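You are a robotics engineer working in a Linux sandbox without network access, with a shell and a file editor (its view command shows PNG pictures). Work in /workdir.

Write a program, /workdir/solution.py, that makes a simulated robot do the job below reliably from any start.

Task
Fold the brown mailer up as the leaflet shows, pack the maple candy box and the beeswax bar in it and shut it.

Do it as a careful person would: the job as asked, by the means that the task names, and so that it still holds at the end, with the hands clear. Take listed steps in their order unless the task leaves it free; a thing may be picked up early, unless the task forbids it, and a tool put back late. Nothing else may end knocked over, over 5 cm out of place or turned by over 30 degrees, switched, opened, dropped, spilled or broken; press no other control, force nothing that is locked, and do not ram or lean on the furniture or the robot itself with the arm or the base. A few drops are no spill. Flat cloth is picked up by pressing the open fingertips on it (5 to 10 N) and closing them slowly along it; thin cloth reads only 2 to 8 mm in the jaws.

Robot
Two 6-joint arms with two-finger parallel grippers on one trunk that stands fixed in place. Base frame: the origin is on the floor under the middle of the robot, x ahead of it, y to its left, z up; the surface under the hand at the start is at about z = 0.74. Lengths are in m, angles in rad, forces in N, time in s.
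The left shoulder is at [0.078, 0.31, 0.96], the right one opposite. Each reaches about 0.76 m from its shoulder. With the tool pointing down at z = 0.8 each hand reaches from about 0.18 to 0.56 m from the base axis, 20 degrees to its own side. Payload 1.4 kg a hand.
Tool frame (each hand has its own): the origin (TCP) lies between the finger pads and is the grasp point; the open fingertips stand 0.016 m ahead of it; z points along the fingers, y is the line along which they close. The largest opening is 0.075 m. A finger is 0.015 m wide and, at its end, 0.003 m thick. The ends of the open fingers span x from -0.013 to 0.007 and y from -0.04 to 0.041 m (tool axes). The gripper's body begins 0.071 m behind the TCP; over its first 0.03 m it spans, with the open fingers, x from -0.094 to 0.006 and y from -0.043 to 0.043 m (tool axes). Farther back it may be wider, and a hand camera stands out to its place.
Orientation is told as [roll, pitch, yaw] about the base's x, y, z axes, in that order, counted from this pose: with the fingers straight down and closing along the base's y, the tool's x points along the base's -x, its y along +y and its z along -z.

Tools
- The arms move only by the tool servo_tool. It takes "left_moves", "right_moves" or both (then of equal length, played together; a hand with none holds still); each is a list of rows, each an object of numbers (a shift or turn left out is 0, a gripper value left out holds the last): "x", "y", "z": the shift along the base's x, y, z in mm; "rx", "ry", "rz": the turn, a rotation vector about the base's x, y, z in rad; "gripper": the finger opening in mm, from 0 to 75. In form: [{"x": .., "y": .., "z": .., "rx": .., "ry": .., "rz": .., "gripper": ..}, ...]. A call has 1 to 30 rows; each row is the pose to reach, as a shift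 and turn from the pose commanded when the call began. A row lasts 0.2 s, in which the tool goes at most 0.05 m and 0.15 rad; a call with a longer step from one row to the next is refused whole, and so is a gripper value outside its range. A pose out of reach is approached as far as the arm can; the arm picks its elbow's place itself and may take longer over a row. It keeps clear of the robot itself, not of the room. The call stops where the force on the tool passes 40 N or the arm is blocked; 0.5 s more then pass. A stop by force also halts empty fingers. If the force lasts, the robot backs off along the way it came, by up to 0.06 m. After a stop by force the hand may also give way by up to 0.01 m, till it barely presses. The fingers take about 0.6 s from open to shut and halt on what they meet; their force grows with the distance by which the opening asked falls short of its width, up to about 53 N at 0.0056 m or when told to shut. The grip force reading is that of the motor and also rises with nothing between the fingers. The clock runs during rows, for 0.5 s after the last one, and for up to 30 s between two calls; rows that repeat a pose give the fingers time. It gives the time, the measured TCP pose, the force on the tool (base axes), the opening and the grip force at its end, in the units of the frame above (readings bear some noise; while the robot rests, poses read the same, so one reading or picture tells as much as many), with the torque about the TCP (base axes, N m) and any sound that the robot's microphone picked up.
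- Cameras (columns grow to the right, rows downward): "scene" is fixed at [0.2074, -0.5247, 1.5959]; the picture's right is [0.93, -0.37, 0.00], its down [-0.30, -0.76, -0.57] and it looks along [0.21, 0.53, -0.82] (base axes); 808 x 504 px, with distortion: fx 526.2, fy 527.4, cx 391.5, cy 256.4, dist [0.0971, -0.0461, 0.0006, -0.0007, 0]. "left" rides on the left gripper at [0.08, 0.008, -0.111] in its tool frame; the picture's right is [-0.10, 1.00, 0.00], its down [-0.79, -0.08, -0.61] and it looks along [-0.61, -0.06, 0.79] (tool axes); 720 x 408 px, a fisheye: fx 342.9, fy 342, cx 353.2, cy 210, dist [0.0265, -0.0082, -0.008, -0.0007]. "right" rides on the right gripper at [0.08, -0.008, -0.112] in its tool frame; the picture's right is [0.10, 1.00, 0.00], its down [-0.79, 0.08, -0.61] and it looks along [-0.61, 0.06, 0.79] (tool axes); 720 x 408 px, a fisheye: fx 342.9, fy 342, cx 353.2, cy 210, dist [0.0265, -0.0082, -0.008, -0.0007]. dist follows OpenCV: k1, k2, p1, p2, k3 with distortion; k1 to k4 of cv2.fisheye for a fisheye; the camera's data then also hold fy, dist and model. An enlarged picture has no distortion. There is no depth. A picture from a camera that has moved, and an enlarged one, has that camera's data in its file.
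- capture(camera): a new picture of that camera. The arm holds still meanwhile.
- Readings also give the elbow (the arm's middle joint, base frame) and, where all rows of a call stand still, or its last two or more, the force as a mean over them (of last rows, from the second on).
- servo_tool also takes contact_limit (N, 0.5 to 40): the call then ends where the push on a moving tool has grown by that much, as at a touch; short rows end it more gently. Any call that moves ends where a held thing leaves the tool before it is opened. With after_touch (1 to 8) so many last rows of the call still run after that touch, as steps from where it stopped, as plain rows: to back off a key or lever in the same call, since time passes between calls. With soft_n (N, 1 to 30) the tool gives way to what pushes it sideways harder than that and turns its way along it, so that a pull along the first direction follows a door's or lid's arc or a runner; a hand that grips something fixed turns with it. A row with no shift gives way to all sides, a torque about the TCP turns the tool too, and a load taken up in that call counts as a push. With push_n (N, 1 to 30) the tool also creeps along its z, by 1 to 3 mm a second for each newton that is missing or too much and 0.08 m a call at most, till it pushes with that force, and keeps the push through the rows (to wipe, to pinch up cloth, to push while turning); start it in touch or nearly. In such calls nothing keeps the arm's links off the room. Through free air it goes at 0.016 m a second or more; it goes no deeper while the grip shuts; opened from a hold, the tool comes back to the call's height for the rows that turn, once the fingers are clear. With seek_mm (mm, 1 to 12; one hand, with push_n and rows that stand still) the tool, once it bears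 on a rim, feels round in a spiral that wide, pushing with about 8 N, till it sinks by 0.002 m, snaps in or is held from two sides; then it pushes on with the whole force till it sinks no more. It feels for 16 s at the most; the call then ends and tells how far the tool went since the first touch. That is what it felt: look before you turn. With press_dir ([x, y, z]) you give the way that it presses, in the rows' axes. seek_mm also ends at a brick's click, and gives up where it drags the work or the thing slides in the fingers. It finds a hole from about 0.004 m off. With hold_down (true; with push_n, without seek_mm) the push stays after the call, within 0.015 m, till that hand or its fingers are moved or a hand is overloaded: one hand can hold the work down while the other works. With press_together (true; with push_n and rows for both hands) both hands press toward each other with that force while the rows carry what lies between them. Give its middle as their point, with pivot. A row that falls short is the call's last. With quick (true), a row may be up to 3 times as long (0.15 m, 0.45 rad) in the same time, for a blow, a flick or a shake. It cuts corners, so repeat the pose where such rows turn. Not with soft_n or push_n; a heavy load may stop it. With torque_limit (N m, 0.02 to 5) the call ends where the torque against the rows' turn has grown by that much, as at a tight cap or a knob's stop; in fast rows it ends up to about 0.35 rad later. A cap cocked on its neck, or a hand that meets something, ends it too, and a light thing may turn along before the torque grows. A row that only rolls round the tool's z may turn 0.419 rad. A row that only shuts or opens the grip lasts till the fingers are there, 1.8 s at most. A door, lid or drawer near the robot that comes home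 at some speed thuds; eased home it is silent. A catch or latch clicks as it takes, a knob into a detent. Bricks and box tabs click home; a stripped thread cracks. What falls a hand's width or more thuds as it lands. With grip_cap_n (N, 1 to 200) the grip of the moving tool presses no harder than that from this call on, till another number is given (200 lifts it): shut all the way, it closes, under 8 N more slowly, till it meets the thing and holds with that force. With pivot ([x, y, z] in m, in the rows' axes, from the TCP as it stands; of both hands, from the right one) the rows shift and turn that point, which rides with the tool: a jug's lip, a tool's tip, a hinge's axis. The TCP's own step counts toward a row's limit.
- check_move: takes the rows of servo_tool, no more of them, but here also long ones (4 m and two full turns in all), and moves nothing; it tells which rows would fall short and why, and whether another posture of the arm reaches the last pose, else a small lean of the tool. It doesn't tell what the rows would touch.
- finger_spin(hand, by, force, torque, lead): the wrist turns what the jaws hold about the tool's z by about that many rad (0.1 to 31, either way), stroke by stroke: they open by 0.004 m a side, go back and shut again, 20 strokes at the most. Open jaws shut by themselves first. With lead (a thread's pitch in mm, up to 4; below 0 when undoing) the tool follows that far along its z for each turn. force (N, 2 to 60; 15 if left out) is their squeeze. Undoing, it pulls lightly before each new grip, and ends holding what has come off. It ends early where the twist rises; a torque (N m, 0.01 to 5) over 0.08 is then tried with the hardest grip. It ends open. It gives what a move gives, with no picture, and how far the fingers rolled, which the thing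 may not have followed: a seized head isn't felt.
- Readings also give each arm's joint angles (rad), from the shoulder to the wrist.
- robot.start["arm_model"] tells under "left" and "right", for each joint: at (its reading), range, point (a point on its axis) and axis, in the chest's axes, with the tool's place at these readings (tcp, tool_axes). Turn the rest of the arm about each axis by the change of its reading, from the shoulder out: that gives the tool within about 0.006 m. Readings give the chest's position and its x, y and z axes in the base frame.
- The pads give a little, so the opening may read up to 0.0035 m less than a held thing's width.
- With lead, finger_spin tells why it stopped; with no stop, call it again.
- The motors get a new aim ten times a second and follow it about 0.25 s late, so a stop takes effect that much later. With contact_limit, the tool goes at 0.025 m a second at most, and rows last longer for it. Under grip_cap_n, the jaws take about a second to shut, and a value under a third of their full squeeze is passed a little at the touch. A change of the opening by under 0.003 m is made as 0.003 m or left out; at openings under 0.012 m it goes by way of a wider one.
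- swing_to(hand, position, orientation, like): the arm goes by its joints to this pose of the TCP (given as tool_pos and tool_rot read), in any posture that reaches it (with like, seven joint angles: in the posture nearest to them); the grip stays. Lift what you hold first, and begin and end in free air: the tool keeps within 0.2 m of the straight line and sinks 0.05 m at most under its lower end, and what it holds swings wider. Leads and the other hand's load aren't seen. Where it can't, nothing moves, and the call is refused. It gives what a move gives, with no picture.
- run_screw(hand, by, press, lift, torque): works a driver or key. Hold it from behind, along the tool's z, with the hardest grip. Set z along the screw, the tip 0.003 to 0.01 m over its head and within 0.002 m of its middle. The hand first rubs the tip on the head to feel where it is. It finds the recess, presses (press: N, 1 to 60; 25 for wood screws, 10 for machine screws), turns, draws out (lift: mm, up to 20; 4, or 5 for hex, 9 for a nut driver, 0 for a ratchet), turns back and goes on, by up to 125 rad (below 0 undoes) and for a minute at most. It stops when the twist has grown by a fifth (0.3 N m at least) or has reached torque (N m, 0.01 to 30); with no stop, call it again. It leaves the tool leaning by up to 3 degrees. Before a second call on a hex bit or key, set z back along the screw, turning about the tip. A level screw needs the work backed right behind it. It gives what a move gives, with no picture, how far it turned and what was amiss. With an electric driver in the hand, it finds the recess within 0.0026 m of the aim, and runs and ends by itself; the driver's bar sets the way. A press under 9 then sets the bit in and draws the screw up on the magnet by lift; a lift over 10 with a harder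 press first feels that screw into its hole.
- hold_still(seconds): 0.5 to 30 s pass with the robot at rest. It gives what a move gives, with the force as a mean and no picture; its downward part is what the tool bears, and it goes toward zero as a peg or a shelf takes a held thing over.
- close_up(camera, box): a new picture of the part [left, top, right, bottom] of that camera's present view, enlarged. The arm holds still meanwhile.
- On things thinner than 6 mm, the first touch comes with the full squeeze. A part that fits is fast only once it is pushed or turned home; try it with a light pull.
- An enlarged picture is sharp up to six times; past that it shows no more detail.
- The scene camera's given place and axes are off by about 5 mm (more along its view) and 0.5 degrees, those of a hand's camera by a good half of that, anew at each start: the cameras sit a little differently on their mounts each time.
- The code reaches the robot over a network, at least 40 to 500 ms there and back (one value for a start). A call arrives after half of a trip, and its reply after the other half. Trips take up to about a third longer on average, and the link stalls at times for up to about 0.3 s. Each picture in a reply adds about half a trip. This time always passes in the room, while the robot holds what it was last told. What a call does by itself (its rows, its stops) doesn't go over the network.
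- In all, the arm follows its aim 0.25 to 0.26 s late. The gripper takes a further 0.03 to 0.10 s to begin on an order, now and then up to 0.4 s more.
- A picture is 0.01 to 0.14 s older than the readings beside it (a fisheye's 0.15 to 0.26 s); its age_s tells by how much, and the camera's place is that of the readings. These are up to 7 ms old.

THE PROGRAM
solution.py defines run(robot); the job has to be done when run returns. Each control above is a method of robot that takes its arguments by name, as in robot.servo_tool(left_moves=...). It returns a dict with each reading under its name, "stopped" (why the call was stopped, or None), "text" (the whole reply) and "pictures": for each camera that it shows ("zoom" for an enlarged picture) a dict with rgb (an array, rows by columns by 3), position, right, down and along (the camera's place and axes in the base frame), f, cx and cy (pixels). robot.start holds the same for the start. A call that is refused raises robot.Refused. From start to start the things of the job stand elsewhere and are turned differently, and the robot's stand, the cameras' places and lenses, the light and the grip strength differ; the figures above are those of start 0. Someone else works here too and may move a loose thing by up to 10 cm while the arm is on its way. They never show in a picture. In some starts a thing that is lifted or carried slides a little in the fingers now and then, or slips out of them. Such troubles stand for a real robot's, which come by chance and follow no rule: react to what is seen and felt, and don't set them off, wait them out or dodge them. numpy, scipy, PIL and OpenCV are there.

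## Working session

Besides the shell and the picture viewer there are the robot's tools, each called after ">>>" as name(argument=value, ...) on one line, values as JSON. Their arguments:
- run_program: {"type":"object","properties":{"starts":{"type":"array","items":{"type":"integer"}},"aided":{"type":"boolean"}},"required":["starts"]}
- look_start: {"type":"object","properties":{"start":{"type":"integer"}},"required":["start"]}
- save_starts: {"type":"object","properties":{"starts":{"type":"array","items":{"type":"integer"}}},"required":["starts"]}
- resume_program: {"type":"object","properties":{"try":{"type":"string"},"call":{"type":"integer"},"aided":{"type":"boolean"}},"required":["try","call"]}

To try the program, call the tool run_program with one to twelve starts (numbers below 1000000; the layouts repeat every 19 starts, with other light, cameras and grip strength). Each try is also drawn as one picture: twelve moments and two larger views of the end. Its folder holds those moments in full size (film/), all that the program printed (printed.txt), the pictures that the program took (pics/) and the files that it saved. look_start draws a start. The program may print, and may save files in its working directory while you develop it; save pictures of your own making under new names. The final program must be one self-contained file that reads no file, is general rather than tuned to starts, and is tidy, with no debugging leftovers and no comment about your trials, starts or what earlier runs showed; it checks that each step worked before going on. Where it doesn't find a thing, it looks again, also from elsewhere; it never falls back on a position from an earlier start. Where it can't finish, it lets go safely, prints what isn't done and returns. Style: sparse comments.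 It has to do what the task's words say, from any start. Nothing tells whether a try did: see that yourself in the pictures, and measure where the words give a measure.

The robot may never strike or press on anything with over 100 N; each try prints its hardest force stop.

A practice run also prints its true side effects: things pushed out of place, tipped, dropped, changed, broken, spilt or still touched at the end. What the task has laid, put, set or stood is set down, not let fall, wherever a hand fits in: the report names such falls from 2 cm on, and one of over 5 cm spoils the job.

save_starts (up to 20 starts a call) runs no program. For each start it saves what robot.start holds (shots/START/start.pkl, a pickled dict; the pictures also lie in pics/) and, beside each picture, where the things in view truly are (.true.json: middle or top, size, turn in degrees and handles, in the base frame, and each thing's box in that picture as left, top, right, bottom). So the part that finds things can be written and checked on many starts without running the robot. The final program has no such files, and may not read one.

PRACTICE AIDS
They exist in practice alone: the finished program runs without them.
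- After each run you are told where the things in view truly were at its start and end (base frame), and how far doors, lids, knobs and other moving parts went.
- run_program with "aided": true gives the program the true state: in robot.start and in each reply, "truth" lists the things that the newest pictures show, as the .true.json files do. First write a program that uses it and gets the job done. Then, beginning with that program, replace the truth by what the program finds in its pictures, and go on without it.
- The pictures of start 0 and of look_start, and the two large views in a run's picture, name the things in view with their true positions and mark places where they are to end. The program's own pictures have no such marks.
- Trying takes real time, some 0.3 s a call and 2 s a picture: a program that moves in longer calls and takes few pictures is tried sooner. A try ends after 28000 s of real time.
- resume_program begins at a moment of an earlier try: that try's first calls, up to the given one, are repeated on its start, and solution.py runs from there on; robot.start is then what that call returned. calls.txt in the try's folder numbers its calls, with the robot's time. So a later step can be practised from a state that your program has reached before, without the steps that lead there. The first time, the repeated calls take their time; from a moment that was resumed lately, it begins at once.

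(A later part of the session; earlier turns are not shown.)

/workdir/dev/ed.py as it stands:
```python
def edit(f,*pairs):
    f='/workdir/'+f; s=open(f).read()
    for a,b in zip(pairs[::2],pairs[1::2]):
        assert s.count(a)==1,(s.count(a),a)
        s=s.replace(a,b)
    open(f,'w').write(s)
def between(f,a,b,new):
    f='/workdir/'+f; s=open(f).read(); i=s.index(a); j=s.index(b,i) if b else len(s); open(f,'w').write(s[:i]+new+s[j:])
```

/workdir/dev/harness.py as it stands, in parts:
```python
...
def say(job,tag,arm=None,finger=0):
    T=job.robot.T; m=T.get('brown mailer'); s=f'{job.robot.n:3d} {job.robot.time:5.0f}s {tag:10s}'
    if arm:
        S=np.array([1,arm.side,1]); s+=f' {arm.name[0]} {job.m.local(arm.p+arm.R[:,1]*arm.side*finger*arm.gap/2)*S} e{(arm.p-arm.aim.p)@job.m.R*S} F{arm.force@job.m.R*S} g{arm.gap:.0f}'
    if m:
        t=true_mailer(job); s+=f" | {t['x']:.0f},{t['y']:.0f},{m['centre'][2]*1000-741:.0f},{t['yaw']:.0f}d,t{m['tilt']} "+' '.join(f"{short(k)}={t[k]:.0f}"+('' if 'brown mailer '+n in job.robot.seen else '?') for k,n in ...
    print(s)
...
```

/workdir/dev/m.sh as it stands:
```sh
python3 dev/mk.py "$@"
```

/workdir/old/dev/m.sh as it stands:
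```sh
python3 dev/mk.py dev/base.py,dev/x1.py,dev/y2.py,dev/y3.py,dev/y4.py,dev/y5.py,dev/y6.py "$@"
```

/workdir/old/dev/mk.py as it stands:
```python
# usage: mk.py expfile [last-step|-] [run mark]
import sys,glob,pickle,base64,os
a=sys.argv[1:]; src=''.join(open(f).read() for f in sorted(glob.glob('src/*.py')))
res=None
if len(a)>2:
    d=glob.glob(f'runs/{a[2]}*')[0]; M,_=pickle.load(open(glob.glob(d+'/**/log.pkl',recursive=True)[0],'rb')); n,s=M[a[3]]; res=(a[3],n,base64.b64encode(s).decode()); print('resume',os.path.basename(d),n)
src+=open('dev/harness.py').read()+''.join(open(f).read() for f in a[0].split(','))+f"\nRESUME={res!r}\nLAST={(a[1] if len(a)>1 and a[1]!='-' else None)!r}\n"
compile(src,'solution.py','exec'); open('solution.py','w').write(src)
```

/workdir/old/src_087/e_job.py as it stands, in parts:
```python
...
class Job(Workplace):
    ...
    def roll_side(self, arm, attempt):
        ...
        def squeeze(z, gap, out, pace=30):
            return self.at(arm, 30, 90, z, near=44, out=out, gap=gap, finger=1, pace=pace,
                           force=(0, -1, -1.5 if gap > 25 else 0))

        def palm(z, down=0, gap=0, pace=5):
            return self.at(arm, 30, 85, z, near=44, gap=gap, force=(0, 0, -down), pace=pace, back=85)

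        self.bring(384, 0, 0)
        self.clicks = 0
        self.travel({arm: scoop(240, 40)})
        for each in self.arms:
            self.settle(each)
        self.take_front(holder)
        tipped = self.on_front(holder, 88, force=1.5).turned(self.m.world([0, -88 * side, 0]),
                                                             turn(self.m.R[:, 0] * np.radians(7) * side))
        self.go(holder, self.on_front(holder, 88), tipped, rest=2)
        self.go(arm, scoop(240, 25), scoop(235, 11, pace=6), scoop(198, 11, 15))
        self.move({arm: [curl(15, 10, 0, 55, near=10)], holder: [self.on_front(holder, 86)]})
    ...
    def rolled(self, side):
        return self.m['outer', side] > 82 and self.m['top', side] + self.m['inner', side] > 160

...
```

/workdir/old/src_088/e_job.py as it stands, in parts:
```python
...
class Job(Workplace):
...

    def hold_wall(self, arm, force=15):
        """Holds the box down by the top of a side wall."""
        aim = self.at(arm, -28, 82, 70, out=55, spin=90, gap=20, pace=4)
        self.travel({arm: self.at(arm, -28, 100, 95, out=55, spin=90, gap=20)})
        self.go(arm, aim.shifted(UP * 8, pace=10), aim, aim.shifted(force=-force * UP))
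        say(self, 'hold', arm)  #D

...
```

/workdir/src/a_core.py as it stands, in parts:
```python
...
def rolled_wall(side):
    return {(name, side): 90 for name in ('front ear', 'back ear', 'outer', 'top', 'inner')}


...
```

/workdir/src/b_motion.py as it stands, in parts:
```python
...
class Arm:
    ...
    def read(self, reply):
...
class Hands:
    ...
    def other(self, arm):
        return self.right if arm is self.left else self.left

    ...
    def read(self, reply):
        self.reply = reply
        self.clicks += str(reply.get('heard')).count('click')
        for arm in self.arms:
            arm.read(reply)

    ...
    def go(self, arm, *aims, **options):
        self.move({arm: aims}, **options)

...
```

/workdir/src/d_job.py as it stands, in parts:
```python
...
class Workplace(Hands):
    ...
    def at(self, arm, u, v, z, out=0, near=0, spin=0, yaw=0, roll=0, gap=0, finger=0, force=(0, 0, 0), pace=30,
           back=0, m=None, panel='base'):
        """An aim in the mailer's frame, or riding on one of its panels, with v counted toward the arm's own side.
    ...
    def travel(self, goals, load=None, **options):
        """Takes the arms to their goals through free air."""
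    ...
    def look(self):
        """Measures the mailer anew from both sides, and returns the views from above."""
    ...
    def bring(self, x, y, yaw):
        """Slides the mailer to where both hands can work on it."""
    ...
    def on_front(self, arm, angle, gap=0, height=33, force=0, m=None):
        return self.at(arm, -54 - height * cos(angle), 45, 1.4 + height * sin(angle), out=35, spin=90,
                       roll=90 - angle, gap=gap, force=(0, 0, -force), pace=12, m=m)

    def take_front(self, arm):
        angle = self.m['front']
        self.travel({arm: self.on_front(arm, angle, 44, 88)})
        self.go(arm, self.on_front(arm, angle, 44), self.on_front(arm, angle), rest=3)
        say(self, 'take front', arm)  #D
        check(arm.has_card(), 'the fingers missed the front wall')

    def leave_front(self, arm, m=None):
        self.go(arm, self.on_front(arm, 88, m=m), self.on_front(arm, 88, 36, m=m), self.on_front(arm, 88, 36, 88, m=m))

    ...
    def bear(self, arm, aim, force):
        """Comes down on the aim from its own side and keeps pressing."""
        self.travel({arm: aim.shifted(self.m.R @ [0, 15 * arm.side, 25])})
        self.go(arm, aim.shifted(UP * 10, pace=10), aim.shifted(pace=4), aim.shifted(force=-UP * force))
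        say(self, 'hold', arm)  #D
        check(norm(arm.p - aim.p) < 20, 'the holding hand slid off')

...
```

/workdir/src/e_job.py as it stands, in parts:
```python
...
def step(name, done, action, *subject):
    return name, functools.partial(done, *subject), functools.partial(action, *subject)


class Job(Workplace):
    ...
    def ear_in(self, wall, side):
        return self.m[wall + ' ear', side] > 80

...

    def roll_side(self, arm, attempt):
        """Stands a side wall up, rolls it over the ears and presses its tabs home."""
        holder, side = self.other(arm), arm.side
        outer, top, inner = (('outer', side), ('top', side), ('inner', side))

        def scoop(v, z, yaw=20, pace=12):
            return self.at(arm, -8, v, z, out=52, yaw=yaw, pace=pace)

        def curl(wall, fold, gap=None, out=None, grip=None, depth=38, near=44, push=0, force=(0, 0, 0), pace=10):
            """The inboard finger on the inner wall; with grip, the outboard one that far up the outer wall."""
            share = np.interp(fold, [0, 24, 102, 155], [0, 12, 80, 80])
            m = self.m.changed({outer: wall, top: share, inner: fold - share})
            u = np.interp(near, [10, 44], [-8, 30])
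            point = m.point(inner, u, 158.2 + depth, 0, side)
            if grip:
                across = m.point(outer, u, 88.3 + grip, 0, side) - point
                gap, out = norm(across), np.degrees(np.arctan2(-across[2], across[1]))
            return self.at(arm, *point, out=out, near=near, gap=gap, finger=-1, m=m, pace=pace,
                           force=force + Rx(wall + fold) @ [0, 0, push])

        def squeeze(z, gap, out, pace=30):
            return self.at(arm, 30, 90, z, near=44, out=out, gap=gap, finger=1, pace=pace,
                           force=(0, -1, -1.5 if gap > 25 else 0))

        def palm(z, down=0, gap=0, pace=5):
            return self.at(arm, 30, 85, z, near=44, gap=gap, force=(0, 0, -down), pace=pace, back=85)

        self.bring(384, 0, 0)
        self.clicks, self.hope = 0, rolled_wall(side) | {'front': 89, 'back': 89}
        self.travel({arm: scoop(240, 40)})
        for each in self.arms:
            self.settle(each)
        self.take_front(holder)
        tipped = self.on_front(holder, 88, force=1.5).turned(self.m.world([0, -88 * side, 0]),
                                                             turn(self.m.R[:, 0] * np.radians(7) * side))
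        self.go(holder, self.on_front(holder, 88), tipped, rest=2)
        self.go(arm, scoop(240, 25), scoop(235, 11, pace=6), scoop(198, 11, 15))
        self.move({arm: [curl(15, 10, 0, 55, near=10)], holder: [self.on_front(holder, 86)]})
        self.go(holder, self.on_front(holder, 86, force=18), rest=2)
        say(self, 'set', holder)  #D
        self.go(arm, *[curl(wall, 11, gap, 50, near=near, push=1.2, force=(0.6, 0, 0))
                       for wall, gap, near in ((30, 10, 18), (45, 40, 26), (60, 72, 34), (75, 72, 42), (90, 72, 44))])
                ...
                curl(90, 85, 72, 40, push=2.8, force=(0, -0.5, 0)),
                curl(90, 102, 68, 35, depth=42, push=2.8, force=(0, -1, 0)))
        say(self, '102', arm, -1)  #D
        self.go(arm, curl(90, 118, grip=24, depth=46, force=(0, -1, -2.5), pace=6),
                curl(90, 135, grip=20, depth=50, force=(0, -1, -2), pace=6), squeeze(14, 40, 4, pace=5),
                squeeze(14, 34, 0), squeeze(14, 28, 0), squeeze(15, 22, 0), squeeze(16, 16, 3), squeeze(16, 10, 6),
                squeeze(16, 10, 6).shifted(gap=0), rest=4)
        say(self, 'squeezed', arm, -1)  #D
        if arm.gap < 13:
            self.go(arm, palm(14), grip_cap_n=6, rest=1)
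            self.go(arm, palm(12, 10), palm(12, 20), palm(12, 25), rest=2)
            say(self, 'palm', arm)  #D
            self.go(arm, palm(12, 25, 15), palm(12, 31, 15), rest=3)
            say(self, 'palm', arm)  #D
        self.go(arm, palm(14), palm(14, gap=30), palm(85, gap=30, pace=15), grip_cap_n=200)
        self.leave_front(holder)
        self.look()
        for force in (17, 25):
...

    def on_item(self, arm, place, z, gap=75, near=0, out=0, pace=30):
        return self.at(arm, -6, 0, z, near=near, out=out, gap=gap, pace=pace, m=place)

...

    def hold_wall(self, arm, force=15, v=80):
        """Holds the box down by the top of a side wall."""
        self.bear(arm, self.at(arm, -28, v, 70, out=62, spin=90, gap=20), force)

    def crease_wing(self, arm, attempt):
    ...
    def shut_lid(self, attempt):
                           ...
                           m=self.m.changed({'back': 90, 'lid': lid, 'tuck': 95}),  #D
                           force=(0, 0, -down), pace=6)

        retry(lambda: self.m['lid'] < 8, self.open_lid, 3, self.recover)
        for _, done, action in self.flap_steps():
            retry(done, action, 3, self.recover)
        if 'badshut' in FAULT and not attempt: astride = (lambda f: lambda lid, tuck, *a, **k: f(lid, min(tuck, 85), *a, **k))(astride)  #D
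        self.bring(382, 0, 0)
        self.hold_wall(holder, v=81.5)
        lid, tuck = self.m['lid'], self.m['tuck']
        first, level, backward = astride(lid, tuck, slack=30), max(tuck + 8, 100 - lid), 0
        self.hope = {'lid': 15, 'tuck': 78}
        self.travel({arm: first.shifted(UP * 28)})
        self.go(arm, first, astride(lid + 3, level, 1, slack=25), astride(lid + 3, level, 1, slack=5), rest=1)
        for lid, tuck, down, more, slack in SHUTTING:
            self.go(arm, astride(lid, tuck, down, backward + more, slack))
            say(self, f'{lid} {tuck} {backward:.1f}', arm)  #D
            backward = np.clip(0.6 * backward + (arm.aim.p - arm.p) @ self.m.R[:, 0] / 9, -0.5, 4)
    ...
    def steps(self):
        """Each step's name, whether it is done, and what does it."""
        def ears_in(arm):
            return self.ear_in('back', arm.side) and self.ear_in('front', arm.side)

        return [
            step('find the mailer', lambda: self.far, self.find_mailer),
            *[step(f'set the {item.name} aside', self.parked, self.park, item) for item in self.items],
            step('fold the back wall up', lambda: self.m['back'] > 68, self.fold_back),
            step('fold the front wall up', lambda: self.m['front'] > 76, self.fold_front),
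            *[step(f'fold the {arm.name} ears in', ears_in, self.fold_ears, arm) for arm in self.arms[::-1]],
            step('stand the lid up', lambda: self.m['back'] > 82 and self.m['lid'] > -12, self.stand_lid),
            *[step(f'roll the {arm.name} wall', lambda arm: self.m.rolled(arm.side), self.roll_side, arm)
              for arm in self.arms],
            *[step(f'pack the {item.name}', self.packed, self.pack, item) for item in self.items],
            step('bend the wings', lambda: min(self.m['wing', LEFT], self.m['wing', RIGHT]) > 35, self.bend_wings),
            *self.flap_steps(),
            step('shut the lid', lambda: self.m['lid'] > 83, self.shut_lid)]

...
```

```bash
cd /workdir && ls runs | tail -40 | tr '\n' ' '; cat dev/mk.py; for d in $(grep -l squeezed runs/09*/printed.txt runs/10*/printed.txt | tail -14); do echo $d; grep -E "squeezed|palm|click" $d | cut -c1-130; done | head -120
```

```text
104_start65 104_start66 104_start67 104_start68 104_start69 104_start72 104_start80 105_start62 105_start63 105_start66 105_start69 105_start80 106_start61 107_start59 107_start62 107_start63 107_start66 107_start69 107_start80 108_start100 108_start101 108_start102 108_start103 108_start104 108_start105 108_start106 108_start107 108_start108 108_start109 108_start110 108_start111 109_start111 110_start111 111_start111 112_start111 113_start100 113_start103 114_start103 115_start103 116_start103 # usage: mk.py [last-step|-] [run mark]
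import sys,glob,pickle,base64,os
a=sys.argv[1:]; src=''.join(open(f).read() for f in sorted(glob.glob('src/*.py')))
res=None
if len(a)>1:
    d=glob.glob(f'runs/{a[1]}' if '_' in a[1] else f'runs/{a[1]}*')[0]; M,_=pickle.load(open(d+'/log.pkl','rb')); n,s=M[a[2]]; res=(a[2],n,base64.b64encode(s).decode()); print('resume',os.path.basename(d),n)
    if len(a)>3: res=(a[3],int(a[4]),res[2]); os.environ['FAULT']=os.environ.get('FAULT','')+' graft'
src+=open('dev/harness.py').read()+f"\nRESUME={res!r}\nLAST={(a[0] if a and a[0]!='-' else None)!r}\nTRIES={os.environ.get('TRIES',2)}\nFAULT={os.environ.get('FAULT','')!r}\n"
compile(src,'solution.py','exec'); open('solution.py','w').write(src)
runs/101_start53/printed.txt
242   611s squeezed   l [28.8 79.1 18.6] e[-1.  -1.2  1.8] F[ 2.1 -7.8 -1.5] g9 | 387,0,1,0d,t1 Lfe=90 Lbe=90 Lt=69 Li=111
   !! 244 ['heard: click, click']
244   616s palm       l [25.9 82.1  7.5] e[-4.1 -2.9 -4.5] F[-2.7  0.1 27.7] g9 | 387,0,0,0d,t0 back=88 Lt=91 Li=90
245   618s palm       l [25.1 79.7  6.6] e[-4.9 -5.3 -5.4] F[-1.3 -0.7 33.4] g16 | 387,0,0,0d,t0 Li=88
265   670s squeezed   r [30.3 78.2 20.1] e[ 0.5 -2.   3.3] F[ 1.9 -9.8  0.2] g10 | 386,2,2,0d,t2 Rt=74 Ri=106
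   !! 266 ['heard: click, click']
267   674s palm       r [29.3 83.5  8.4] e[-0.7 -1.5 -3.6] F[-2.7  0.3 26.2] g9 | 386,2,0,0d,t0 Rt=90 Ri=90
268   676s palm       r [28.4 80.4  7.6] e[-1.6 -4.6 -4.4] F[-0.1 -0.7 30.8] g16 | 386,2,0,0d,t0 
runs/101_start54/printed.txt
218   542s squeezed   l [30.4 76.7 17.9] e[ 0.6 -3.   1. ] F[ 2.  -6.2  0.2] g11 | 383,-3,2,0d,t1 Lfe=90 Lt=70 Li=109
220   545s palm       l [29.2 83.3 12.2] e[-0.8 -1.7  0.2] F[-3.8  2.  30.6] g10 | 383,-3,0,0d,t0 
221   547s palm       l [28.6 82.2 12.1] e[-1.4 -2.8  0.1] F[-2.8  1.6 35.9] g16 | 383,-3,0,0d,t0 
   !! 231 ['heard: click, click']
244   605s squeezed   r [27.6 81.3 15.6] e[-2.2  0.8 -1.2] F[ 1.1 -6.1 -0.3] g9 | 384,-4,2,1d,t2 Rt=71 Ri=110
   !! 246 ['heard: click, click']
246   609s palm       r [26.4 86.4  8.6] e[-3.6  1.4 -3.4] F[-2.6  1.5 27.3] g10 | 384,-4,0,1d,t0 front=86 Rt=91 Ri=89
247   610s palm       r [26.4 86.2  8.3] e[-3.6  1.2 -3.7] F[ 0.6  0.6 30.5] g15 | 384,-4,0,1d,t0 Ri=88
runs/101_start55/printed.txt
241   592s squeezed   l [28.7 78.8 16.9] e[-1.2 -1.5  0.1] F[ 2.5 -8.9 -1. ] g10 | 385,-1,2,0d,t1 Lfe=90 Lbe=90 Lt=70 Li=110
243   595s palm       l [25.7 84.8  8.9] e[-4.3 -0.2 -3.1] F[-3.3  0.1 28.5] g9 | 385,-1,0,0d,t0 Lt=78 Li=102
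   !! 244 ['heard: click, click']
244   597s palm       l [25.3 81.1  7.5] e[-4.7 -3.9 -4.5] F[-2.  -0.6 33.9] g15 | 385,-1,0,0d,t0 Lt=90 Li=90
264   648s squeezed   r [29.6 80.5 17.7] e[-0.3  0.   1. ] F[ 2.4 -6.7 -0.4] g9 | 384,-2,2,0d,t1 Rt=74 Ri=106
   !! 266 ['heard: click, click']
266   651s palm       r [29.1 86.3  8.8] e[-0.9  1.3 -3.2] F[-1.8  2.5 27. ] g10 | 384,-2,0,0d,t0 Rt=90 Ri=90
267   653s palm       r [28.5 84.8  7.8] e[-1.5 -0.2 -4.2] F[-0.4  0.3 31.3] g15 | 384,-2,0,0d,t0 Ri=88
runs/102_start51/printed.txt
232   578s squeezed   l [28.3 79.4 17.1] e[-1.5 -1.   0.3] F[ 2.9 -8.  -1.3] g9 | 385,-2,2,0d,t1 Lfe=90 Lt=69 Li=111
   !! 234 ['heard: click, click']
234   582s palm       l [25.5 84.4  8.8] e[-4.5 -0.6 -3.2] F[-2.7  2.  27.2] g9 | 385,-2,0,0d,t0 Lt=81 Li=99
235   584s palm       l [26.3 83.5  7.9] e[-3.7 -1.5 -4.1] F[-2.1 -0.6 30.8] g15 | 385,-2,0,0d,t0 back=88 Lt=91 Li=88
255   633s squeezed   r [27.7 81.9 16.1] e[-2.1  1.4 -0.6] F[ 2.8 -5.8 -0.1] g9 | 386,-3,2,1d,t1 Rt=71 Ri=109
   !! 257 ['heard: click, click']
257   636s palm       r [25.  86.6  8.4] e[-5.   1.6 -3.6] F[-1.8  1.5 27.4] g9 | 386,-3,0,1d,t0 front=86 Rt=91 Ri=89
258   638s palm       r [25.6 84.   8.7] e[-4.4 -1.  -3.3] F[-2.6  0.9 33.1] g15 | 386,-3,0,1d,t0 Ri=88
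runs/102_start52/printed.txt
227   575s squeezed   l [27.9 80.2 17.1] e[-1.9 -0.4  0.4] F[ 2.  -7.6  0.3] g9 | 384,3,2,-1d,t2 back=86 lid=6? Lfe=90 Lt=69 Li=11
   !! 229 ['heard: click, click']
229   579s palm       l [27.7 85.8  9.4] e[-2.3  0.8 -2.6] F[-3.6  0.6 27.4] g10 | 384,3,0,-1d,t0 back=88 lid=3? Lt=91 Li=89
230   581s palm       l [25.9 84.   8.1] e[-4.1 -1.  -3.9] F[-1.   0.4 32.1] g15 | 384,3,0,-1d,t0 
250   630s squeezed   r [29.3 83.  18.1] e[-0.5  2.6  1.4] F[ 0.7 -6.7  0.9] g9 | 385,2,2,0d,t1 Rfe=90 Rt=70 Ri=110
   !! 252 ['heard: click, click']
252   634s palm       r [25.9 84.1  5.9] e[-4.1 -0.9 -6.1] F[-3.1  0.8 27.1] g9 | 385,2,0,0d,t0 front=86 Rt=91 Ri=90
253   636s palm       r [24.2 82.   4.2] e[-5.8 -3.  -7.8] F[-1.  -1.5 30.7] g15 | 385,2,0,0d,t0 Ri=88
runs/102_start54/printed.txt
233   594s squeezed   l [29.7 79.5 18.6] e[-0.1 -0.8  1.8] F[ 2.6 -8.2 -0.2] g9 | 378,-2,2,-1d,t1 Lfe=90 Lt=71 Li=109
   !! 235 ['heard: click, click']
235   598s palm       l [29.  87.5  9.7] e[-1.   2.5 -2.3] F[-2.1 -0.3 27.3] g9 | 378,-1,0,-1d,t0 Lt=91 Li=90
236   600s palm       l [28.5 83.4  9.8] e[-1.5 -1.6 -2.2] F[-2.1  0.2 32.4] g16 | 378,-1,0,-1d,t0 Li=88
256   649s squeezed   r [28.  79.8 17.1] e[-1.8 -0.6  0.3] F[ 2.1 -7.8  1.1] g9 | 379,-2,2,-1d,t2 back=88 Rfe=90 Rbe=90 Rt=73 Ri=1
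   !! 257 ['heard: click, click']
258   653s palm       r [27.5 87.2  9.6] e[-2.5  2.2 -2.4] F[-4.1  2.3 27.4] g9 | 379,-2,0,-1d,t0 Rt=81 Ri=99
259   655s palm       r [27.1 84.2  9. ] e[-2.9 -0.8 -3. ] F[-0.8  0.2 32.1] g15 | 379,-2,0,-1d,t0 Rt=92 Ri=88
runs/102_start55/printed.txt
241   601s squeezed   l [28.6 78.8 16.7] e[-1.3 -1.7  0. ] F[ 1.  -8.5  0. ] g9 | 384,-1,2,0d,t1 Lfe=90 Lt=71 Li=109
   !! 243 ['heard: click, click']
243   605s palm       l [26.1 84.3  7.4] e[-3.9 -0.7 -4.6] F[-1.   1.  26.2] g10 | 384,-1,0,0d,t0 back=88 Lt=91 Li=90
244   607s palm       l [26.6 81.7  7.9] e[-3.4 -3.3 -4.1] F[-1.2  0.4 32.4] g15 | 384,-1,0,0d,t0 Li=88
264   657s squeezed   r [28.9 79.5 18.2] e[-1.  -1.   1.5] F[ 2.6 -8.4  0.7] g9 | 378,-1,2,-1d,t2 Rfe=90 Rt=72 Ri=108
   !! 266 ['heard: click, click']
266   661s palm       r [29.3 87.  10. ] e[-0.7  2.  -2. ] F[-4.5  1.4 26.4] g9 | 379,-1,0,0d,t0 Rt=80 Ri=101
267   663s palm       r [28.6 84.9  8.4] e[-1.4 -0.1 -3.6] F[-0.  -0.8 32.2] g15 | 379,-1,0,0d,t0 Rt=91 Ri=88
runs/102_start56/printed.txt
225   573s squeezed   l [30.6 78.4 19.3] e[ 0.8 -1.9  2.5] F[ 2.7 -9.2 -0.3] g10 | 396,-7,2,0d,t2 Lfe=90 Lbe=90 Lt=69 Li=111
227   577s palm       l [29.6 83.8 12.5] e[-0.4 -1.2  0.5] F[-5.8  1.1 24.7] g9 | 396,-7,0,0d,t0 lid=2? Lt=76 Li=104
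   !! 228 ['heard: click, click']
228   578s palm       l [27.2 82.1  7.6] e[-2.8 -2.9 -4.4] F[-0.9 -0.9 28.9] g15 | 396,-7,0,0d,t0 back=87 Lt=92 Li=88
248   627s squeezed   r [28.8 80.5 17.8] e[-1.   0.2  1. ] F[ 0.6 -7.2 -0.6] g10 | 397,-7,2,0d,t2 Rfe=90 Rt=73 Ri=107
   !! 250 ['heard: click, click']
250   632s palm       r [28.5 83.8 10.9] e[-1.5 -1.2 -1.1] F[-4.9  0.6 25.8] g9 | 397,-8,0,0d,t0 Rt=80 Ri=100
251   634s palm       r [25.8 82.9  7.7] e[-4.2 -2.1 -4.3] F[-0.7 -1.9 29.4] g15 | 397,-8,0,0d,t0 Rt=91 Ri=88
runs/102_start57/printed.txt
217   550s squeezed   l [31.1 66.4 23.9] e[  1.3 -13.1   6.9] F[  1.5 -13.2  -0.7] g11 | 378,-10,3,1d,t1 Lfe=90 Lbe=90 Lt=69 Li=11
219   554s palm       l [29.7 74.3 16.2] e[ -0.3 -10.7   4.2] F[-8.1 -1.1 25.5] g9 | 378,-10,0,1d,t0 Lt=76 Li=104
   !! 220 ['heard: click, click', 'stopped in row 1 (left hand): the force on the tool passed its limit at 49 N (the readings are 
254   629s squeezed   r [30.2 79.4 19. ] e[ 0.3 -1.   2.3] F[ 2.4 -6.9 -0.4] g9 | 380,-1,2,0d,t2 Rfe=90 Rt=74 Ri=107
   !! 255 ['heard: click, click']
256   633s palm       r [29.2 84.7  9.2] e[-0.8 -0.3 -2.8] F[-1.3  0.5 26. ] g9 | 380,-1,0,0d,t0 Rt=90 Ri=90
257   635s palm       r [28.2 81.9  7.7] e[-1.8 -3.1 -4.3] F[-0.7  0.5 30.7] g15 | 380,-1,0,0d,t0 Ri=88
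runs/102_start58/printed.txt
228   602s squeezed   l [30.5 79.3 18.1] e[ 0.6 -1.2  1.4] F[ 1.6 -7.  -1. ] g9 | 388,8,2,0d,t1 Lfe=90 Lbe=90 Lt=70 Li=110
   !! 230 ['heard: click, click']
230   607s palm       l [25.1 78.1  7.6] e[-4.9 -6.9 -4.4] F[-4.   0.  25.7] g10 | 388,8,0,0d,t0 back=88 Lt=91 Li=90
231   608s palm       l [22.  76.2  3.6] e[-8.  -8.8 -8.4] F[-2.  -2.9 30.2] g15 | 388,8,0,0d,t0 Li=88
251   661s squeezed   r [29.8 81.5 17.5] e[-0.1  1.1  0.8] F[ 3.  -8.1 -2.7] g9 | 388,7,2,0d,t2 Rfe=90 Rt=71 Ri=109
   !! 253 ['heard: click, click']
253   665s palm       r [29.1 86.8  9.2] e[-0.9  1.8 -2.8] F[-3.1  1.9 26.6] g10 | 388,7,0,0d,t0 front=86 Rt=91 Ri=90
254   667s palm       r [27.7 84.9  7.8] e[-2.3 -0.1 -4.2] F[-1.4 -0.9 30. ] g15 | 388,7,0,0d,t0 Ri=88
runs/102_start59/printed.txt
238   649s squeezed   l [28.8 80.2 17.5] e[-1.1 -0.2  0.8] F[ 2.  -6.1 -0.4] g9 | 386,2,2,0d,t1 Lfe=90 Lbe=90 Lt=69 Li=111
   !! 240 ['heard: click, click']
240   653s palm       l [27.1 84.6  8.7] e[-2.9 -0.4 -3.3] F[-2.8 -0.1 27.1] g9 | 386,2,0,0d,t0 back=88 Lt=90 Li=90
241   655s palm       l [26.8 82.9  8.5] e[-3.2 -2.1 -3.5] F[-0.6 -0.1 32.2] g16 | 386,2,0,0d,t0 Li=88
261   709s squeezed   r [29.1 80.3 17.1] e[-0.8  0.   0.3] F[ 2.5 -8.  -0.1] g9 | 384,1,2,0d,t2 Rfe=90 Rt=74 Ri=107
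   !! 263 ['heard: click, click']
263   713s palm       r [26.4 85.8  8.3] e[-3.6  0.8 -3.7] F[-2.1  1.6 28.4] g9 | 384,1,0,0d,t0 Rt=91 Ri=90
264   715s palm       r [26.1 82.5  8.2] e[-3.9 -2.5 -3.8] F[-1.8  0.5 31.6] g16 | 384,1,0,0d,t0 Ri=88
runs/102_start60/printed.txt
233   584s squeezed   l [27.7 82.  16. ] e[-2.2  1.5 -0.8] F[ 1.6 -7.2 -1.3] g9 | 388,1,2,0d,t1 Lfe=90 Lt=70 Li=110
   !! 235 ['heard: click, click']
235   588s palm       l [24.8 86.   7.4] e[-5.2  1.  -4.6] F[-1.2  1.  27. ] g10 | 388,1,0,0d,t0 back=88 Lt=91 Li=89
236   590s palm       l [25.  84.3  6.8] e[-5.  -0.7 -5.2] F[-1.5 -0.1 31.9] g16 | 388,1,0,0d,t0 Li=88
256   637s squeezed   r [30.6 77.9 20.5] e[ 0.8 -2.3  3.7] F[ 0.8 -8.3  0.8] g10 | 388,2,2,1d,t2 Rt=70 Ri=110
   !! 258 ['heard: click, click']
258   641s palm       r [30.7 85.3 10. ] e[ 0.7  0.3 -2. ] F[-1.6 -0.5 26.8] g9 | 388,2,0,1d,t0 Rt=90 Ri=90
259   643s palm       r [30.2 83.   8.8] e[ 0.2 -2.  -3.2] F[ 0.6  0.6 29.6] g16 | 388,2,0,1d,t0 Ri=88
runs/102_start61/printed.txt
246   696s squeezed   l [29.1 79.7 17.9] e[-0.8 -0.7  1.2] F[ 2.5 -8.1 -1.6] g9 | 395,9,2,1d,t1 Lfe=90 Lt=69 Li=111
   !! 248 ['heard: click, click']
248   701s palm       l [26.1 82.8  7.8] e[-3.9 -2.2 -4.2] F[-2.8 -0.3 25.9] g9 | 396,10,0,1d,t0 back=88 Lt=91 Li=90
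249   703s palm       l [25.2 81.3  5.4] e[-4.8 -3.7 -6.6] F[-2.1 -1.7 30.9] g16 | 396,10,0,1d,t0 
269   759s squeezed   r [29.8 80.2 19.7] e[-0.  -0.1  3. ] F[ 2.7 -8.  -0.5] g9 | 393,10,2,0d,t2 Rfe=90 Rbe=90 Rt=72 Ri=108
   !! 271 ['heard: click, click']
271   763s palm       r [30.6 84.3 10.6] e[ 0.6 -0.7 -1.4] F[-2.3  0.4 25.4] g9 | 393,10,0,0d,t0 front=87 Rt=91 Ri=90
272   766s palm       r [28.1 83.3  6.9] e[-1.9 -1.7 -5.1] F[ 0.9 -0.5 29.3] g16 | 393,10,0,0d,t0 
runs/109_start111/printed.txt
225   600s squeezed   l [28.4 80.6 17.3] e[-1.4  0.2  0.6] F[ 2.5 -9.6  1. ] g9 | 378,5,2,1d,t1 Lfe=90 Lt=69 Li=111
   !! 227 ['heard: click, click']
227   604s palm       l [27.9 87.1  9.7] e[-2.1  2.1 -2.3] F[-4.   0.7 29.4] g10 | 378,5,0,1d,t0 back=88 Lt=91 Li=90
```

```bash
cd /workdir && sed -n 232,262p runs/108_start111/calls.txt | cut -c1-220
```

```text
232 628.7 s capture
233 629.0 s capture
234 632.3 s servo_tool
235 632.5 s capture
236 632.9 s capture
237 642.4 s servo_tool
238 643.4 s swing_to
239 644.3 s swing_to
240 647.0 s servo_tool
241 650.6 s servo_tool
242 652.1 s servo_tool
243 654.7 s servo_tool
244 656.0 s servo_tool
245 658.1 s servo_tool
246 661.5 s servo_tool
247 664.4 s servo_tool
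248 668.6 s servo_tool
249 669.9 s servo_tool
250 672.6 s servo_tool
251 674.7 s servo_tool
252 678.9 s servo_tool
253 682.2 s servo_tool
254 686.9 s servo_tool
255 687.1 s capture
256 687.4 s capture
257 690.7 s servo_tool
258 690.9 s capture
259 691.2 s capture
260 698.7 s servo_tool
261 701.6 s servo_tool
262 703.5 s servo_tool
```

```bash
cd /workdir && cp -r src old/src_108 && python3 - <<'E'
exec(open('dev/ed.py').read())
edit('src/e_job.py',
'''    def roll_side(self, arm, attempt):
        """Stands a side wall up, rolls it over the ears and presses its tabs home."""
''','''    def curl_side(self, arm):
        """Stands a side wall up and rolls it over the ears, while the other hand holds the front wall."""
''',
'''        def palm(z, down=0, gap=0, pace=5):
            return self.at(arm, 30, 85, z, near=44, gap=gap, force=(0, 0, -down), pace=pace, back=85)

        self.bring(384, 0, 0)
        self.clicks, self.hope = 0, rolled_wall(side) | {'front': 89, 'back': 89}
''','''        self.clicks = 0
''',
'''            *[step(f'roll the {arm.name} wall', lambda arm: self.m.rolled(arm.side), self.roll_side, arm)
              for arm in self.arms],
''','''            *[step(f'roll the {arm.name} wall and press its tabs home', locked, self.roll_side, arm)
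              for arm in self.arms],
''',
'''            return self.ear_in('back', arm.side) and self.ear_in('front', arm.side)
''','''            return self.ear_in('back', arm.side) and self.ear_in('front', arm.side)

        def locked(arm):
            return self.m.rolled(arm.side) and self.clicks >= 2
''')
between('src/e_job.py','''        if arm.gap < 13:
''','''    def on_item(''','''
    def roll_side(self, arm, attempt):
        """Rolls a side wall, squeezes it till its two tabs stand over their slots, and presses till they click."""
        holder = self.other(arm)

        def palm(z, down=0, gap=0, out=0, pace=5):
            return self.at(arm, 30, 85, z, near=44, out=out, gap=gap, force=(0, 0, -down), pace=pace, back=85)

        self.bring(384, 0, 0)
        self.hope = rolled_wall(arm.side) | {'front': 89, 'back': 89}
        if self.m.rolled(arm.side):
            self.travel({arm: palm(85, gap=30)})
            self.take_front(holder)
            self.go(holder, self.on_front(holder, 86, force=18))
            self.go(arm, palm(14, gap=30, pace=10))
            say(self, 'astride', arm)  #D
        else:
            self.curl_side(arm)
        for out in (0, -3, 3):
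            self.go(arm, palm(14, out=out), grip_cap_n=200, rest=3)
            say(self, f'square {out} {arm.gap:.1f}', arm)  #D
            if arm.gap < 13:
                self.go(arm, palm(14, out=out), grip_cap_n=6, rest=1)
                self.go(arm, *[palm(12, down, out=out) for down in (10, 20, 25)], rest=2)
                say(self, f'palm {arm.gap:.1f}', arm)  #D
                self.go(arm, palm(12, 25, 15), palm(12, 31, 15), rest=3)
                say(self, 'palm', arm)  #D
            if self.clicks >= 2:
                break
        self.go(arm, palm(14, gap=15), palm(14, gap=30), palm(85, gap=30, pace=15), grip_cap_n=200)
        self.leave_front(holder)
        self.look()

''')
E
grep -E "squeezed|palm|click" runs/109_start111/printed.txt runs/11[0-2]_start111/printed.txt | cut -c1-200; TRIES=3 dev/m.sh rollR 109_start111 cal rollL 259
```

```text
runs/109_start111/printed.txt:225   600s squeezed   l [28.4 80.6 17.3] e[-1.4  0.2  0.6] F[ 2.5 -9.6  1. ] g9 | 378,5,2,1d,t1 Lfe=90 Lt=69 Li=111
runs/109_start111/printed.txt:   !! 227 ['heard: click, click']
runs/109_start111/printed.txt:227   604s palm       l [27.9 87.1  9.7] e[-2.1  2.1 -2.3] F[-4.   0.7 29.4] g10 | 378,5,0,1d,t0 back=88 Lt=91 Li=90
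runs/109_start111/printed.txt:228   606s palm       l [26.9 85.1  9.5] e[-3.1  0.1 -2.5] F[-1.9 -0.2 33.2] g14 | 378,5,0,1d,t0 Li=88
runs/109_start111/printed.txt:248   659s squeezed   r [27.7 82.1 16.7] e[-2.1  1.6 -0. ] F[ 2.  -6.3 -1.6] g9 | 378,3,2,1d,t2 Rfe=90 Rt=71 Ri=109
runs/109_start111/printed.txt:   !! 250 ['heard: click, click']
runs/109_start111/printed.txt:250   663s palm       r [26.9 87.7  9.5] e[-3.1  2.7 -2.5] F[-3.7  2.  27.3] g10 | 378,3,0,1d,t0 Rt=91 Ri=89
runs/109_start111/printed.txt:251   665s palm       r [27.2 88.3  8.8] e[-2.8  3.3 -3.2] F[-1.2  0.4 31. ] g16 | 378,3,0,1d,t0 Ri=87
resume 109_start111 47
```

>>> resume_program(try="108_start111", call=259, aided=true)

```text
start 111: the program ran to its end; ended at 744 s after 28 calls; force stops 0; side effects: none; picture: runs/117_start111/film.png
truly, at the start (base frame, m): brown mailer middle [0.371, 0.027, 0.741], turned -89.0 degrees; maple candy box middle [0.602, 0.358, 0.749], turned 35.0 degrees; brown mailer inside top [0.375, 0.027, 0.743], turned -89.0 degrees; beeswax bar middle [0.559, -0.158, 0.748], turned 158.0 degrees; end wall middle [0.415, -0.78, 0.798], turned -90.0 degrees; comb frame middle [0.415, -0.82, 0.792], turned -90.0 degrees; brown mailer right inner wall middle [0.375, -0.163, 0.741], turned to 0.0 degrees (shut 90.0, open 0.0); entrance wall middle [0.415, -0.86, 0.798], turned -90.0 degrees; brown mailer left inner wall middle [0.367, 0.216, 0.741], turned to 0.0 degrees (shut 90.0, open 0.0); brown mailer right wall top middle [0.374, -0.128, 0.741], turned to 0.0 degrees (shut 90.0, open 0.0); brown mailer left wall top middle [0.368, 0.181, 0.741], turned to 0.0 degrees (shut 90.0, open 0.0); comb frame middle [0.415, -0.9, 0.792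], turned -90.0 degrees
truly, at the end (base frame, m): brown mailer middle [0.377, 0.011, 0.741], turned -89.0 degrees; maple candy box middle [0.453, 0.414, 0.749], turned 0.0 degrees; beeswax bar middle [0.457, -0.409, 0.748], turned 179.0 degrees; brown mailer left lid wing middle [0.433, 0.113, 0.857], turned to 0.1 degrees (shut 90.0, open 0.0); brown mailer right lid wing middle [0.439, -0.088, 0.857], turned to -3.9 degrees (shut 90.0, open 0.0); brown mailer left wall top middle [0.375, 0.096, 0.805], turned to 90.2 degrees (shut 90.0, open 0.0); brown mailer right wall top middle [0.379, -0.074, 0.805], turned to 89.7 degrees (shut 90.0, open 0.0); brown mailer right outer wall middle [0.38, -0.077, 0.773], turned to 89.6 degrees (shut 90.0, open 0.0); brown mailer left outer wall middle [0.375, 0.1, 0.773], turned to 89.6 degrees (shut 90.0, open 0.0); brown mailer right back ear middle [0.41, -0.073, 0.772], turned to 89.5 degrees (shut 90.0, open 0.0); brown mailer left back ear middle [0.406, 0.097, 0.772], turned to 89.5 degrees (shut 90.0, open 0.0); brown mailer right inner wall middle [0.379, -0.07, 0.774], turned to 89.7 degrees (shut 90.0, open 0.0); brown mailer left inner wall middle [0.376, 0.093, 0.774], turned to 89.1 degrees (shut 90.0, open 0.0); brown mailer right front ear middle [0.349, -0.075, 0.772], turned to 89.5 degrees (shut 90.0, open 0.0); brown mailer left front ear middle [0.345, 0.096, 0.772], turned to 89.5 degrees (shut 90.0, open 0.0); brown mailer lid middle [0.435, 0.013, 0.857], turned to -2.4 degrees (shut 90.0, open 0.0)
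truly, parts that move: brown mailer right inner wall turns from 90 (shut) to 0 (open) degrees: 0 at the start, 0 to 111.2 on the way, 89.7 at the end; brown mailer left inner wall turns from 90 (shut) to 0 (open) degrees: 0 at the start, 0 to 89.1 on the way, 89.1 at the end; brown mailer right wall top turns from 90 (shut) to 0 (open) degrees: 0 at the start, 0 to 89.7 on the way, 89.7 at the end; brown mailer left wall top turns from 90 (shut) to 0 (open) degrees: 0 at the start, 0 to 90.2 on the way, 90.2 at the end; brown mailer left lid wing turns from 90 (shut) to 0 (open) degrees: 0.1 at the start, 0.1 to 0.1 on the way, 0.1 at the end; brown mailer right lid wing turns from 90 (shut) to 0 (open) degrees: -3.9 at the start, -3.9 to -3.9 on the way, -3.9 at the end; brown mailer right outer wall turns from 90 (shut) to 0 (open) degrees: 89.9 at the start, 89.5 to 90 on the way, 89.6 at the end; brown mailer left outer wall turns from 90 (shut) to 0 (open) degrees: 89.5 at the start, 89.5 to 89.6 on the way, 89.6 at the end
```

```bash
cd /workdir && cut -c1-200 runs/117_start111/printed.txt | grep -v '^ *$'
```

```text
   saw graft 0 72 [-0.1  1.6 -0.1] 
273   715s take front l [-55.4  43.8  34.4] e[-0.6 -1.2 -0. ] F[-0.8  0.7  4.1] g2 | 378,10,1,1d,t0 front=89 back=88? lid=2 Lfe=90 Lbe=90 Lo=90 Lt=90 Li=89 Rfe=90 Rbe=90 Ro=90 Rt=69 Ri=109 Rw=-4
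275   719s astride    r [29.6 85.7 15.9] e[-0.4  0.7  1.9] F[-1.   1.3  2.9] g30 | 378,11,3,1d,t2 
276   721s square 0 8.4 r [31.5 84.3 15.8] e[ 1.5 -0.7  1.8] F[-0.6 -0.6  5.2] g8 | 378,11,2,1d,t2 Ri=111
   !! 278 ['heard: click, click']
278   725s palm 9.2   r [30.2 86.5  9.5] e[ 0.2  1.5 -2.5] F[ 1.1 -0.6 26.1] g9 | 378,11,1,2d,t1 front=87 lid=1? Rt=90 Ri=91
279   727s palm       r [32.2 84.5  9.9] e[ 2.2 -0.5 -2.1] F[ 0.1 -1.7 31.1] g15 | 378,11,0,2d,t0 lid=-1?
   saw rollR 1 72 [0.6 0.8 0.1] 
287   743s = rollR    | 377,11,0,1d,t0 front=89? lid=-2
real 72
```

```bash
cd /workdir && python3 - <<'E'
exec(open('dev/ed.py').read())
edit('src/e_job.py',
'''    def hold_wall(self, arm, force=15, v=80):
        """Holds the box down by the top of a side wall."""
        self.bear(arm, self.at(arm, -28, v, 70, out=62, spin=90, gap=20), force)
''','''    def hold_wall(self, arm, force=15):
        """Holds the box down by the top of a side wall."""
        self.bear(arm, self.at(arm, -28, 80, 70, out=62, spin=90, gap=20), force)
''',
'''        self.hold_wall(holder, v=81.5)
''','''        self.bear(holder, self.at(holder, -28, 83 + (0, 2, -1.5, 1)[attempt], 68, out=70), 15)
''')
E
TRIES=3 dev/m.sh shut 113_start103 cal tuck 364
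```

```text
resume 113_start103 47
```

>>> resume_program(try="108_start103", call=364, aided=true)

```text
start 103: the program ran to its end; ended at 964 s after 34 calls; force stops 0; side effects: none; picture: runs/118_start103/film.png
truly, at the start (base frame, m): brown mailer middle [0.282, -0.075, 0.741], turned -76.0 degrees; maple candy box middle [0.562, 0.224, 0.749], turned 131.0 degrees; brown mailer inside top [0.286, -0.075, 0.743], turned -76.0 degrees; beeswax bar middle [0.49, -0.401, 0.748], turned -177.0 degrees; brown mailer right inner wall middle [0.327, -0.259, 0.741], turned to 0.0 degrees (shut 90.0, open 0.0); brown mailer right wall top middle [0.319, -0.226, 0.741], turned to 0.0 degrees (shut 90.0, open 0.0); brown mailer right front ear middle [0.226, -0.201, 0.741], turned to -0.0 degrees (shut 90.0, open 0.0); brown mailer right outer wall middle [0.31, -0.192, 0.741], turned to -0.0 degrees (shut 90.0, open 0.0); brown mailer left inner wall middle [0.237, 0.108, 0.741], turned to 0.0 degrees (shut 90.0, open 0.0)
truly, at the end (base frame, m): brown mailer right wall top middle [0.387, -0.084, 0.804], turned to 93.7 degrees (shut 90.0, open 0.0); brown mailer left wall top middle [0.391, 0.087, 0.804], turned to 93.5 degrees (shut 90.0, open 0.0); brown mailer right outer wall middle [0.386, -0.087, 0.773], turned to 89.6 degrees (shut 90.0, open 0.0); brown mailer left outer wall middle [0.391, 0.09, 0.773], turned to 89.6 degrees (shut 90.0, open 0.0); brown mailer right lid wing middle [0.388, -0.075, 0.779], turned to 91.2 degrees (shut 90.0, open 0.0); brown mailer right inner wall middle [0.387, -0.08, 0.773], turned to 85.6 degrees (shut 90.0, open 0.0); brown mailer left lid wing middle [0.392, 0.077, 0.779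], turned to 92.6 degrees (shut 90.0, open 0.0); brown mailer left inner wall middle [0.391, 0.083, 0.773], turned to 85.8 degrees (shut 90.0, open 0.0); brown mailer lid middle [0.389, 0.001, 0.802], turned to 91.3 degrees (shut 90.0, open 0.0); brown mailer back wall middle [0.442, 0.0, 0.773], turned to 91.1 degrees (shut 90.0, open 0.0); brown mailer tuck flap middle [0.337, 0.003, 0.772], turned to 88.3 degrees (shut 90.0, open 0.0); brown mailer front wall middle [0.334, 0.003, 0.773], turned to 89.3 degrees (shut 90.0, open 0.0); leaflet middle [0.687, -0.101, 0.873], turned -93.0 degrees
truly, parts that move: brown mailer right inner wall turns from 90 (shut) to 0 (open) degrees: 0 at the start, 0 to 85.6 on the way, 85.6 at the end; brown mailer right wall top turns from 90 (shut) to 0 (open) degrees: 0 at the start, 0 to 93.8 on the way, 93.7 at the end; brown mailer right front ear turns from 90 (shut) to 0 (open) degrees: -0 at the start, -0 to 89.5 on the way, 89.5 at the end; brown mailer right outer wall turns from 90 (shut) to 0 (open) degrees: -0 at the start, -0 to 89.6 on the way, 89.6 at the end; brown mailer left inner wall turns from 90 (shut) to 0 (open) degrees: 0 at the start, 0 to 85.8 on the way, 85.8 at the end; brown mailer left lid wing turns from 90 (shut) to 0 (open) degrees: 92.6 at the start, 92.6 to 92.6 on the way, 92.6 at the end; brown mailer right lid wing turns from 90 (shut) to 0 (open) degrees: 91.2 at the start, 91.2 to 91.2 on the way, 91.2 at the end; brown mailer left wall top turns from 90 (shut) to 0 (open) degrees: 94.9 at the start, 93.5 to 94.9 on the way, 93.5 at the end
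```

```bash
cd /workdir && cut -c1-200 runs/118_start103/printed.txt | grep -v '^ *$'; ls runs/118_start103/film | head -20
```

```text
   saw graft 0 0 [-0.2  1.3  0.2] 
377   922s hold       l [-29.   83.5  67.2] e[-1.   0.5 -0.8] F[-1.7  2.3 19.8] g0 | 389,2,0,-1d,t0 front=90 back=91 lid=-11 tuck=72 Lfe=90? Lo=90 Lt=95 Li=86 Lw=93 Rfe=90? Ro=90 Rt=94 Ri=86 Rw=91
380   930s 12 110 0.0 r [ 23.5  -5.2 147. ] e[ 1.3 -5.2  5.2] F[-2.7  0.3  2.3] g46 | 389,2,0,-1d,t0 lid=6 tuck=110
381   932s 25 112 -0.1 r [  9.1  -3.6 130.1] e[ 1.4 -3.6  5.4] F[-1.3  0.4  3. ] g52 | 389,2,0,-1d,t0 lid=19 tuck=112
382   933s 33 117 -0.2 r [ -1.5  -1.7 117.8] e[-1.4 -1.7  1.6] F[ 1.7 -2.5  1.9] g49 | 389,2,0,-1d,t0 lid=31 tuck=118
383   934s 39 124 0.0 r [ -3.9  -1.1 110.9] e[ 0.1 -1.1  2.1] F[ 1.3 -1.7  1.7] g43 | 389,2,0,-1d,t0 lid=36 tuck=126
384   935s 43 128 -0.0 r [ -4.3  -1.  107.6] e[ 1.2 -1.   3.3] F[ 1.  -0.7  2.2] g40 | 389,2,0,-1d,t0 lid=39 tuck=130
385   936s 52 124 -0.1 r [-9.9 -1.3 99.4] e[ 2.6 -1.3  4.8] F[ 0.8 -1.1  2.9] g44 | 389,2,0,-1d,t0 lid=45 tuck=128
386   938s 62 121 -0.4 r [-17.1  -1.2  86.2] e[ 0.8 -1.2  3.7] F[ 1.3 -1.3  2.9] g45 | 389,1,0,-2d,t0 lid=57 tuck=125
387   939s 69 119 -0.3 r [-23.3  -1.2  70.8] e[-3.1 -1.2 -2.7] F[-0.2 -0.7  2.9] g46 | 389,1,0,-2d,t0 lid=72 tuck=120
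389   951s held       r [-33.5   1.   63.4] e[ 9.9  1.  -2.5] F[ 1.  -0.1  9.9] g75 | 389,1,0,-1d,t0 lid=91 tuck=88
   saw shut 1 0 [-1.2  2.  -0.3] 
398   964s = shut     | 389,1,0,-1d,t0 
real 76
00_904s.png
01_904s.png
02_906s.png
03_906s.png
04_906s.png
05_906s.png
06_954s.png
07_954s.png
08_954s.png
09_954s.png
10_964s.png
11_964s.png
```

```bash
cd /workdir && TRIES=1 dev/m.sh shut 113_start103 cal tuck 364 && sed -i 's/83 + (0, 2, -1.5, 1)/79.5 + (0, 2, -1.5, 1)/' solution.py
```

```text
resume 113_start103 47
```

>>> resume_program(try="108_start103", call=364, aided=true)

```text
start 103: the program ran to its end; ended at 966 s after 34 calls; force stops 0; side effects: none; picture: runs/119_start103/film.png
truly, at the start (base frame, m): brown mailer middle [0.282, -0.075, 0.741], turned -76.0 degrees; maple candy box middle [0.562, 0.224, 0.749], turned 131.0 degrees; brown mailer inside top [0.286, -0.075, 0.743], turned -76.0 degrees; beeswax bar middle [0.49, -0.401, 0.748], turned -177.0 degrees; brown mailer right inner wall middle [0.327, -0.259, 0.741], turned to 0.0 degrees (shut 90.0, open 0.0); brown mailer right wall top middle [0.319, -0.226, 0.741], turned to 0.0 degrees (shut 90.0, open 0.0); brown mailer right front ear middle [0.226, -0.201, 0.741], turned to -0.0 degrees (shut 90.0, open 0.0); brown mailer right outer wall middle [0.31, -0.192, 0.741], turned to -0.0 degrees (shut 90.0, open 0.0); brown mailer left inner wall middle [0.237, 0.108, 0.741], turned to 0.0 degrees (shut 90.0, open 0.0)
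truly, at the end (base frame, m): brown mailer right wall top middle [0.384, -0.084, 0.804], turned to 93.7 degrees (shut 90.0, open 0.0); brown mailer left wall top middle [0.391, 0.086, 0.804], turned to 93.6 degrees (shut 90.0, open 0.0); brown mailer right outer wall middle [0.384, -0.087, 0.773], turned to 89.6 degrees (shut 90.0, open 0.0); brown mailer left outer wall middle [0.391, 0.09, 0.773], turned to 89.6 degrees (shut 90.0, open 0.0); brown mailer right lid wing middle [0.386, -0.075, 0.779], turned to 91.2 degrees (shut 90.0, open 0.0); brown mailer right inner wall middle [0.385, -0.08, 0.773], turned to 85.6 degrees (shut 90.0, open 0.0); brown mailer left lid wing middle [0.392, 0.077, 0.779], turned to 92.6 degrees (shut 90.0, open 0.0); brown mailer left inner wall middle [0.391, 0.082, 0.773], turned to 85.7 degrees (shut 90.0, open 0.0); brown mailer lid middle [0.388, 0.001, 0.802], turned to 91.2 degrees (shut 90.0, open 0.0); brown mailer back wall middle [0.441, -0.001, 0.773], turned to 91.2 degrees (shut 90.0, open 0.0); brown mailer tuck flap middle [0.336, 0.003, 0.772], turned to 88.3 degrees (shut 90.0, open 0.0); brown mailer front wall middle [0.333, 0.003, 0.773], turned to 89.2 degrees (shut 90.0, open 0.0); leaflet middle [0.687, -0.101, 0.873], turned -93.0 degrees
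truly, parts that move: brown mailer right inner wall turns from 90 (shut) to 0 (open) degrees: 0 at the start, 0 to 85.6 on the way, 85.6 at the end; brown mailer right wall top turns from 90 (shut) to 0 (open) degrees: 0 at the start, 0 to 93.8 on the way, 93.7 at the end; brown mailer right front ear turns from 90 (shut) to 0 (open) degrees: -0 at the start, -0 to 89.5 on the way, 89.5 at the end; brown mailer right outer wall turns from 90 (shut) to 0 (open) degrees: -0 at the start, -0 to 89.6 on the way, 89.6 at the end; brown mailer left inner wall turns from 90 (shut) to 0 (open) degrees: 0 at the start, 0 to 85.7 on the way, 85.7 at the end; brown mailer left lid wing turns from 90 (shut) to 0 (open) degrees: 92.6 at the start, 92.6 to 92.6 on the way, 92.6 at the end; brown mailer right lid wing turns from 90 (shut) to 0 (open) degrees: 91.2 at the start, 91.2 to 91.2 on the way, 91.2 at the end; brown mailer left wall top turns from 90 (shut) to 0 (open) degrees: 94.9 at the start, 93.6 to 94.9 on the way, 93.6 at the end
```

```bash
cd /workdir && TRIES=1 dev/m.sh shut 113_start103 cal tuck 364 && sed -i 's/83 + (0, 2, -1.5, 1)/86.5 + (0, 2, -1.5, 1)/' solution.py
```

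```text
resume 113_start103 47
```

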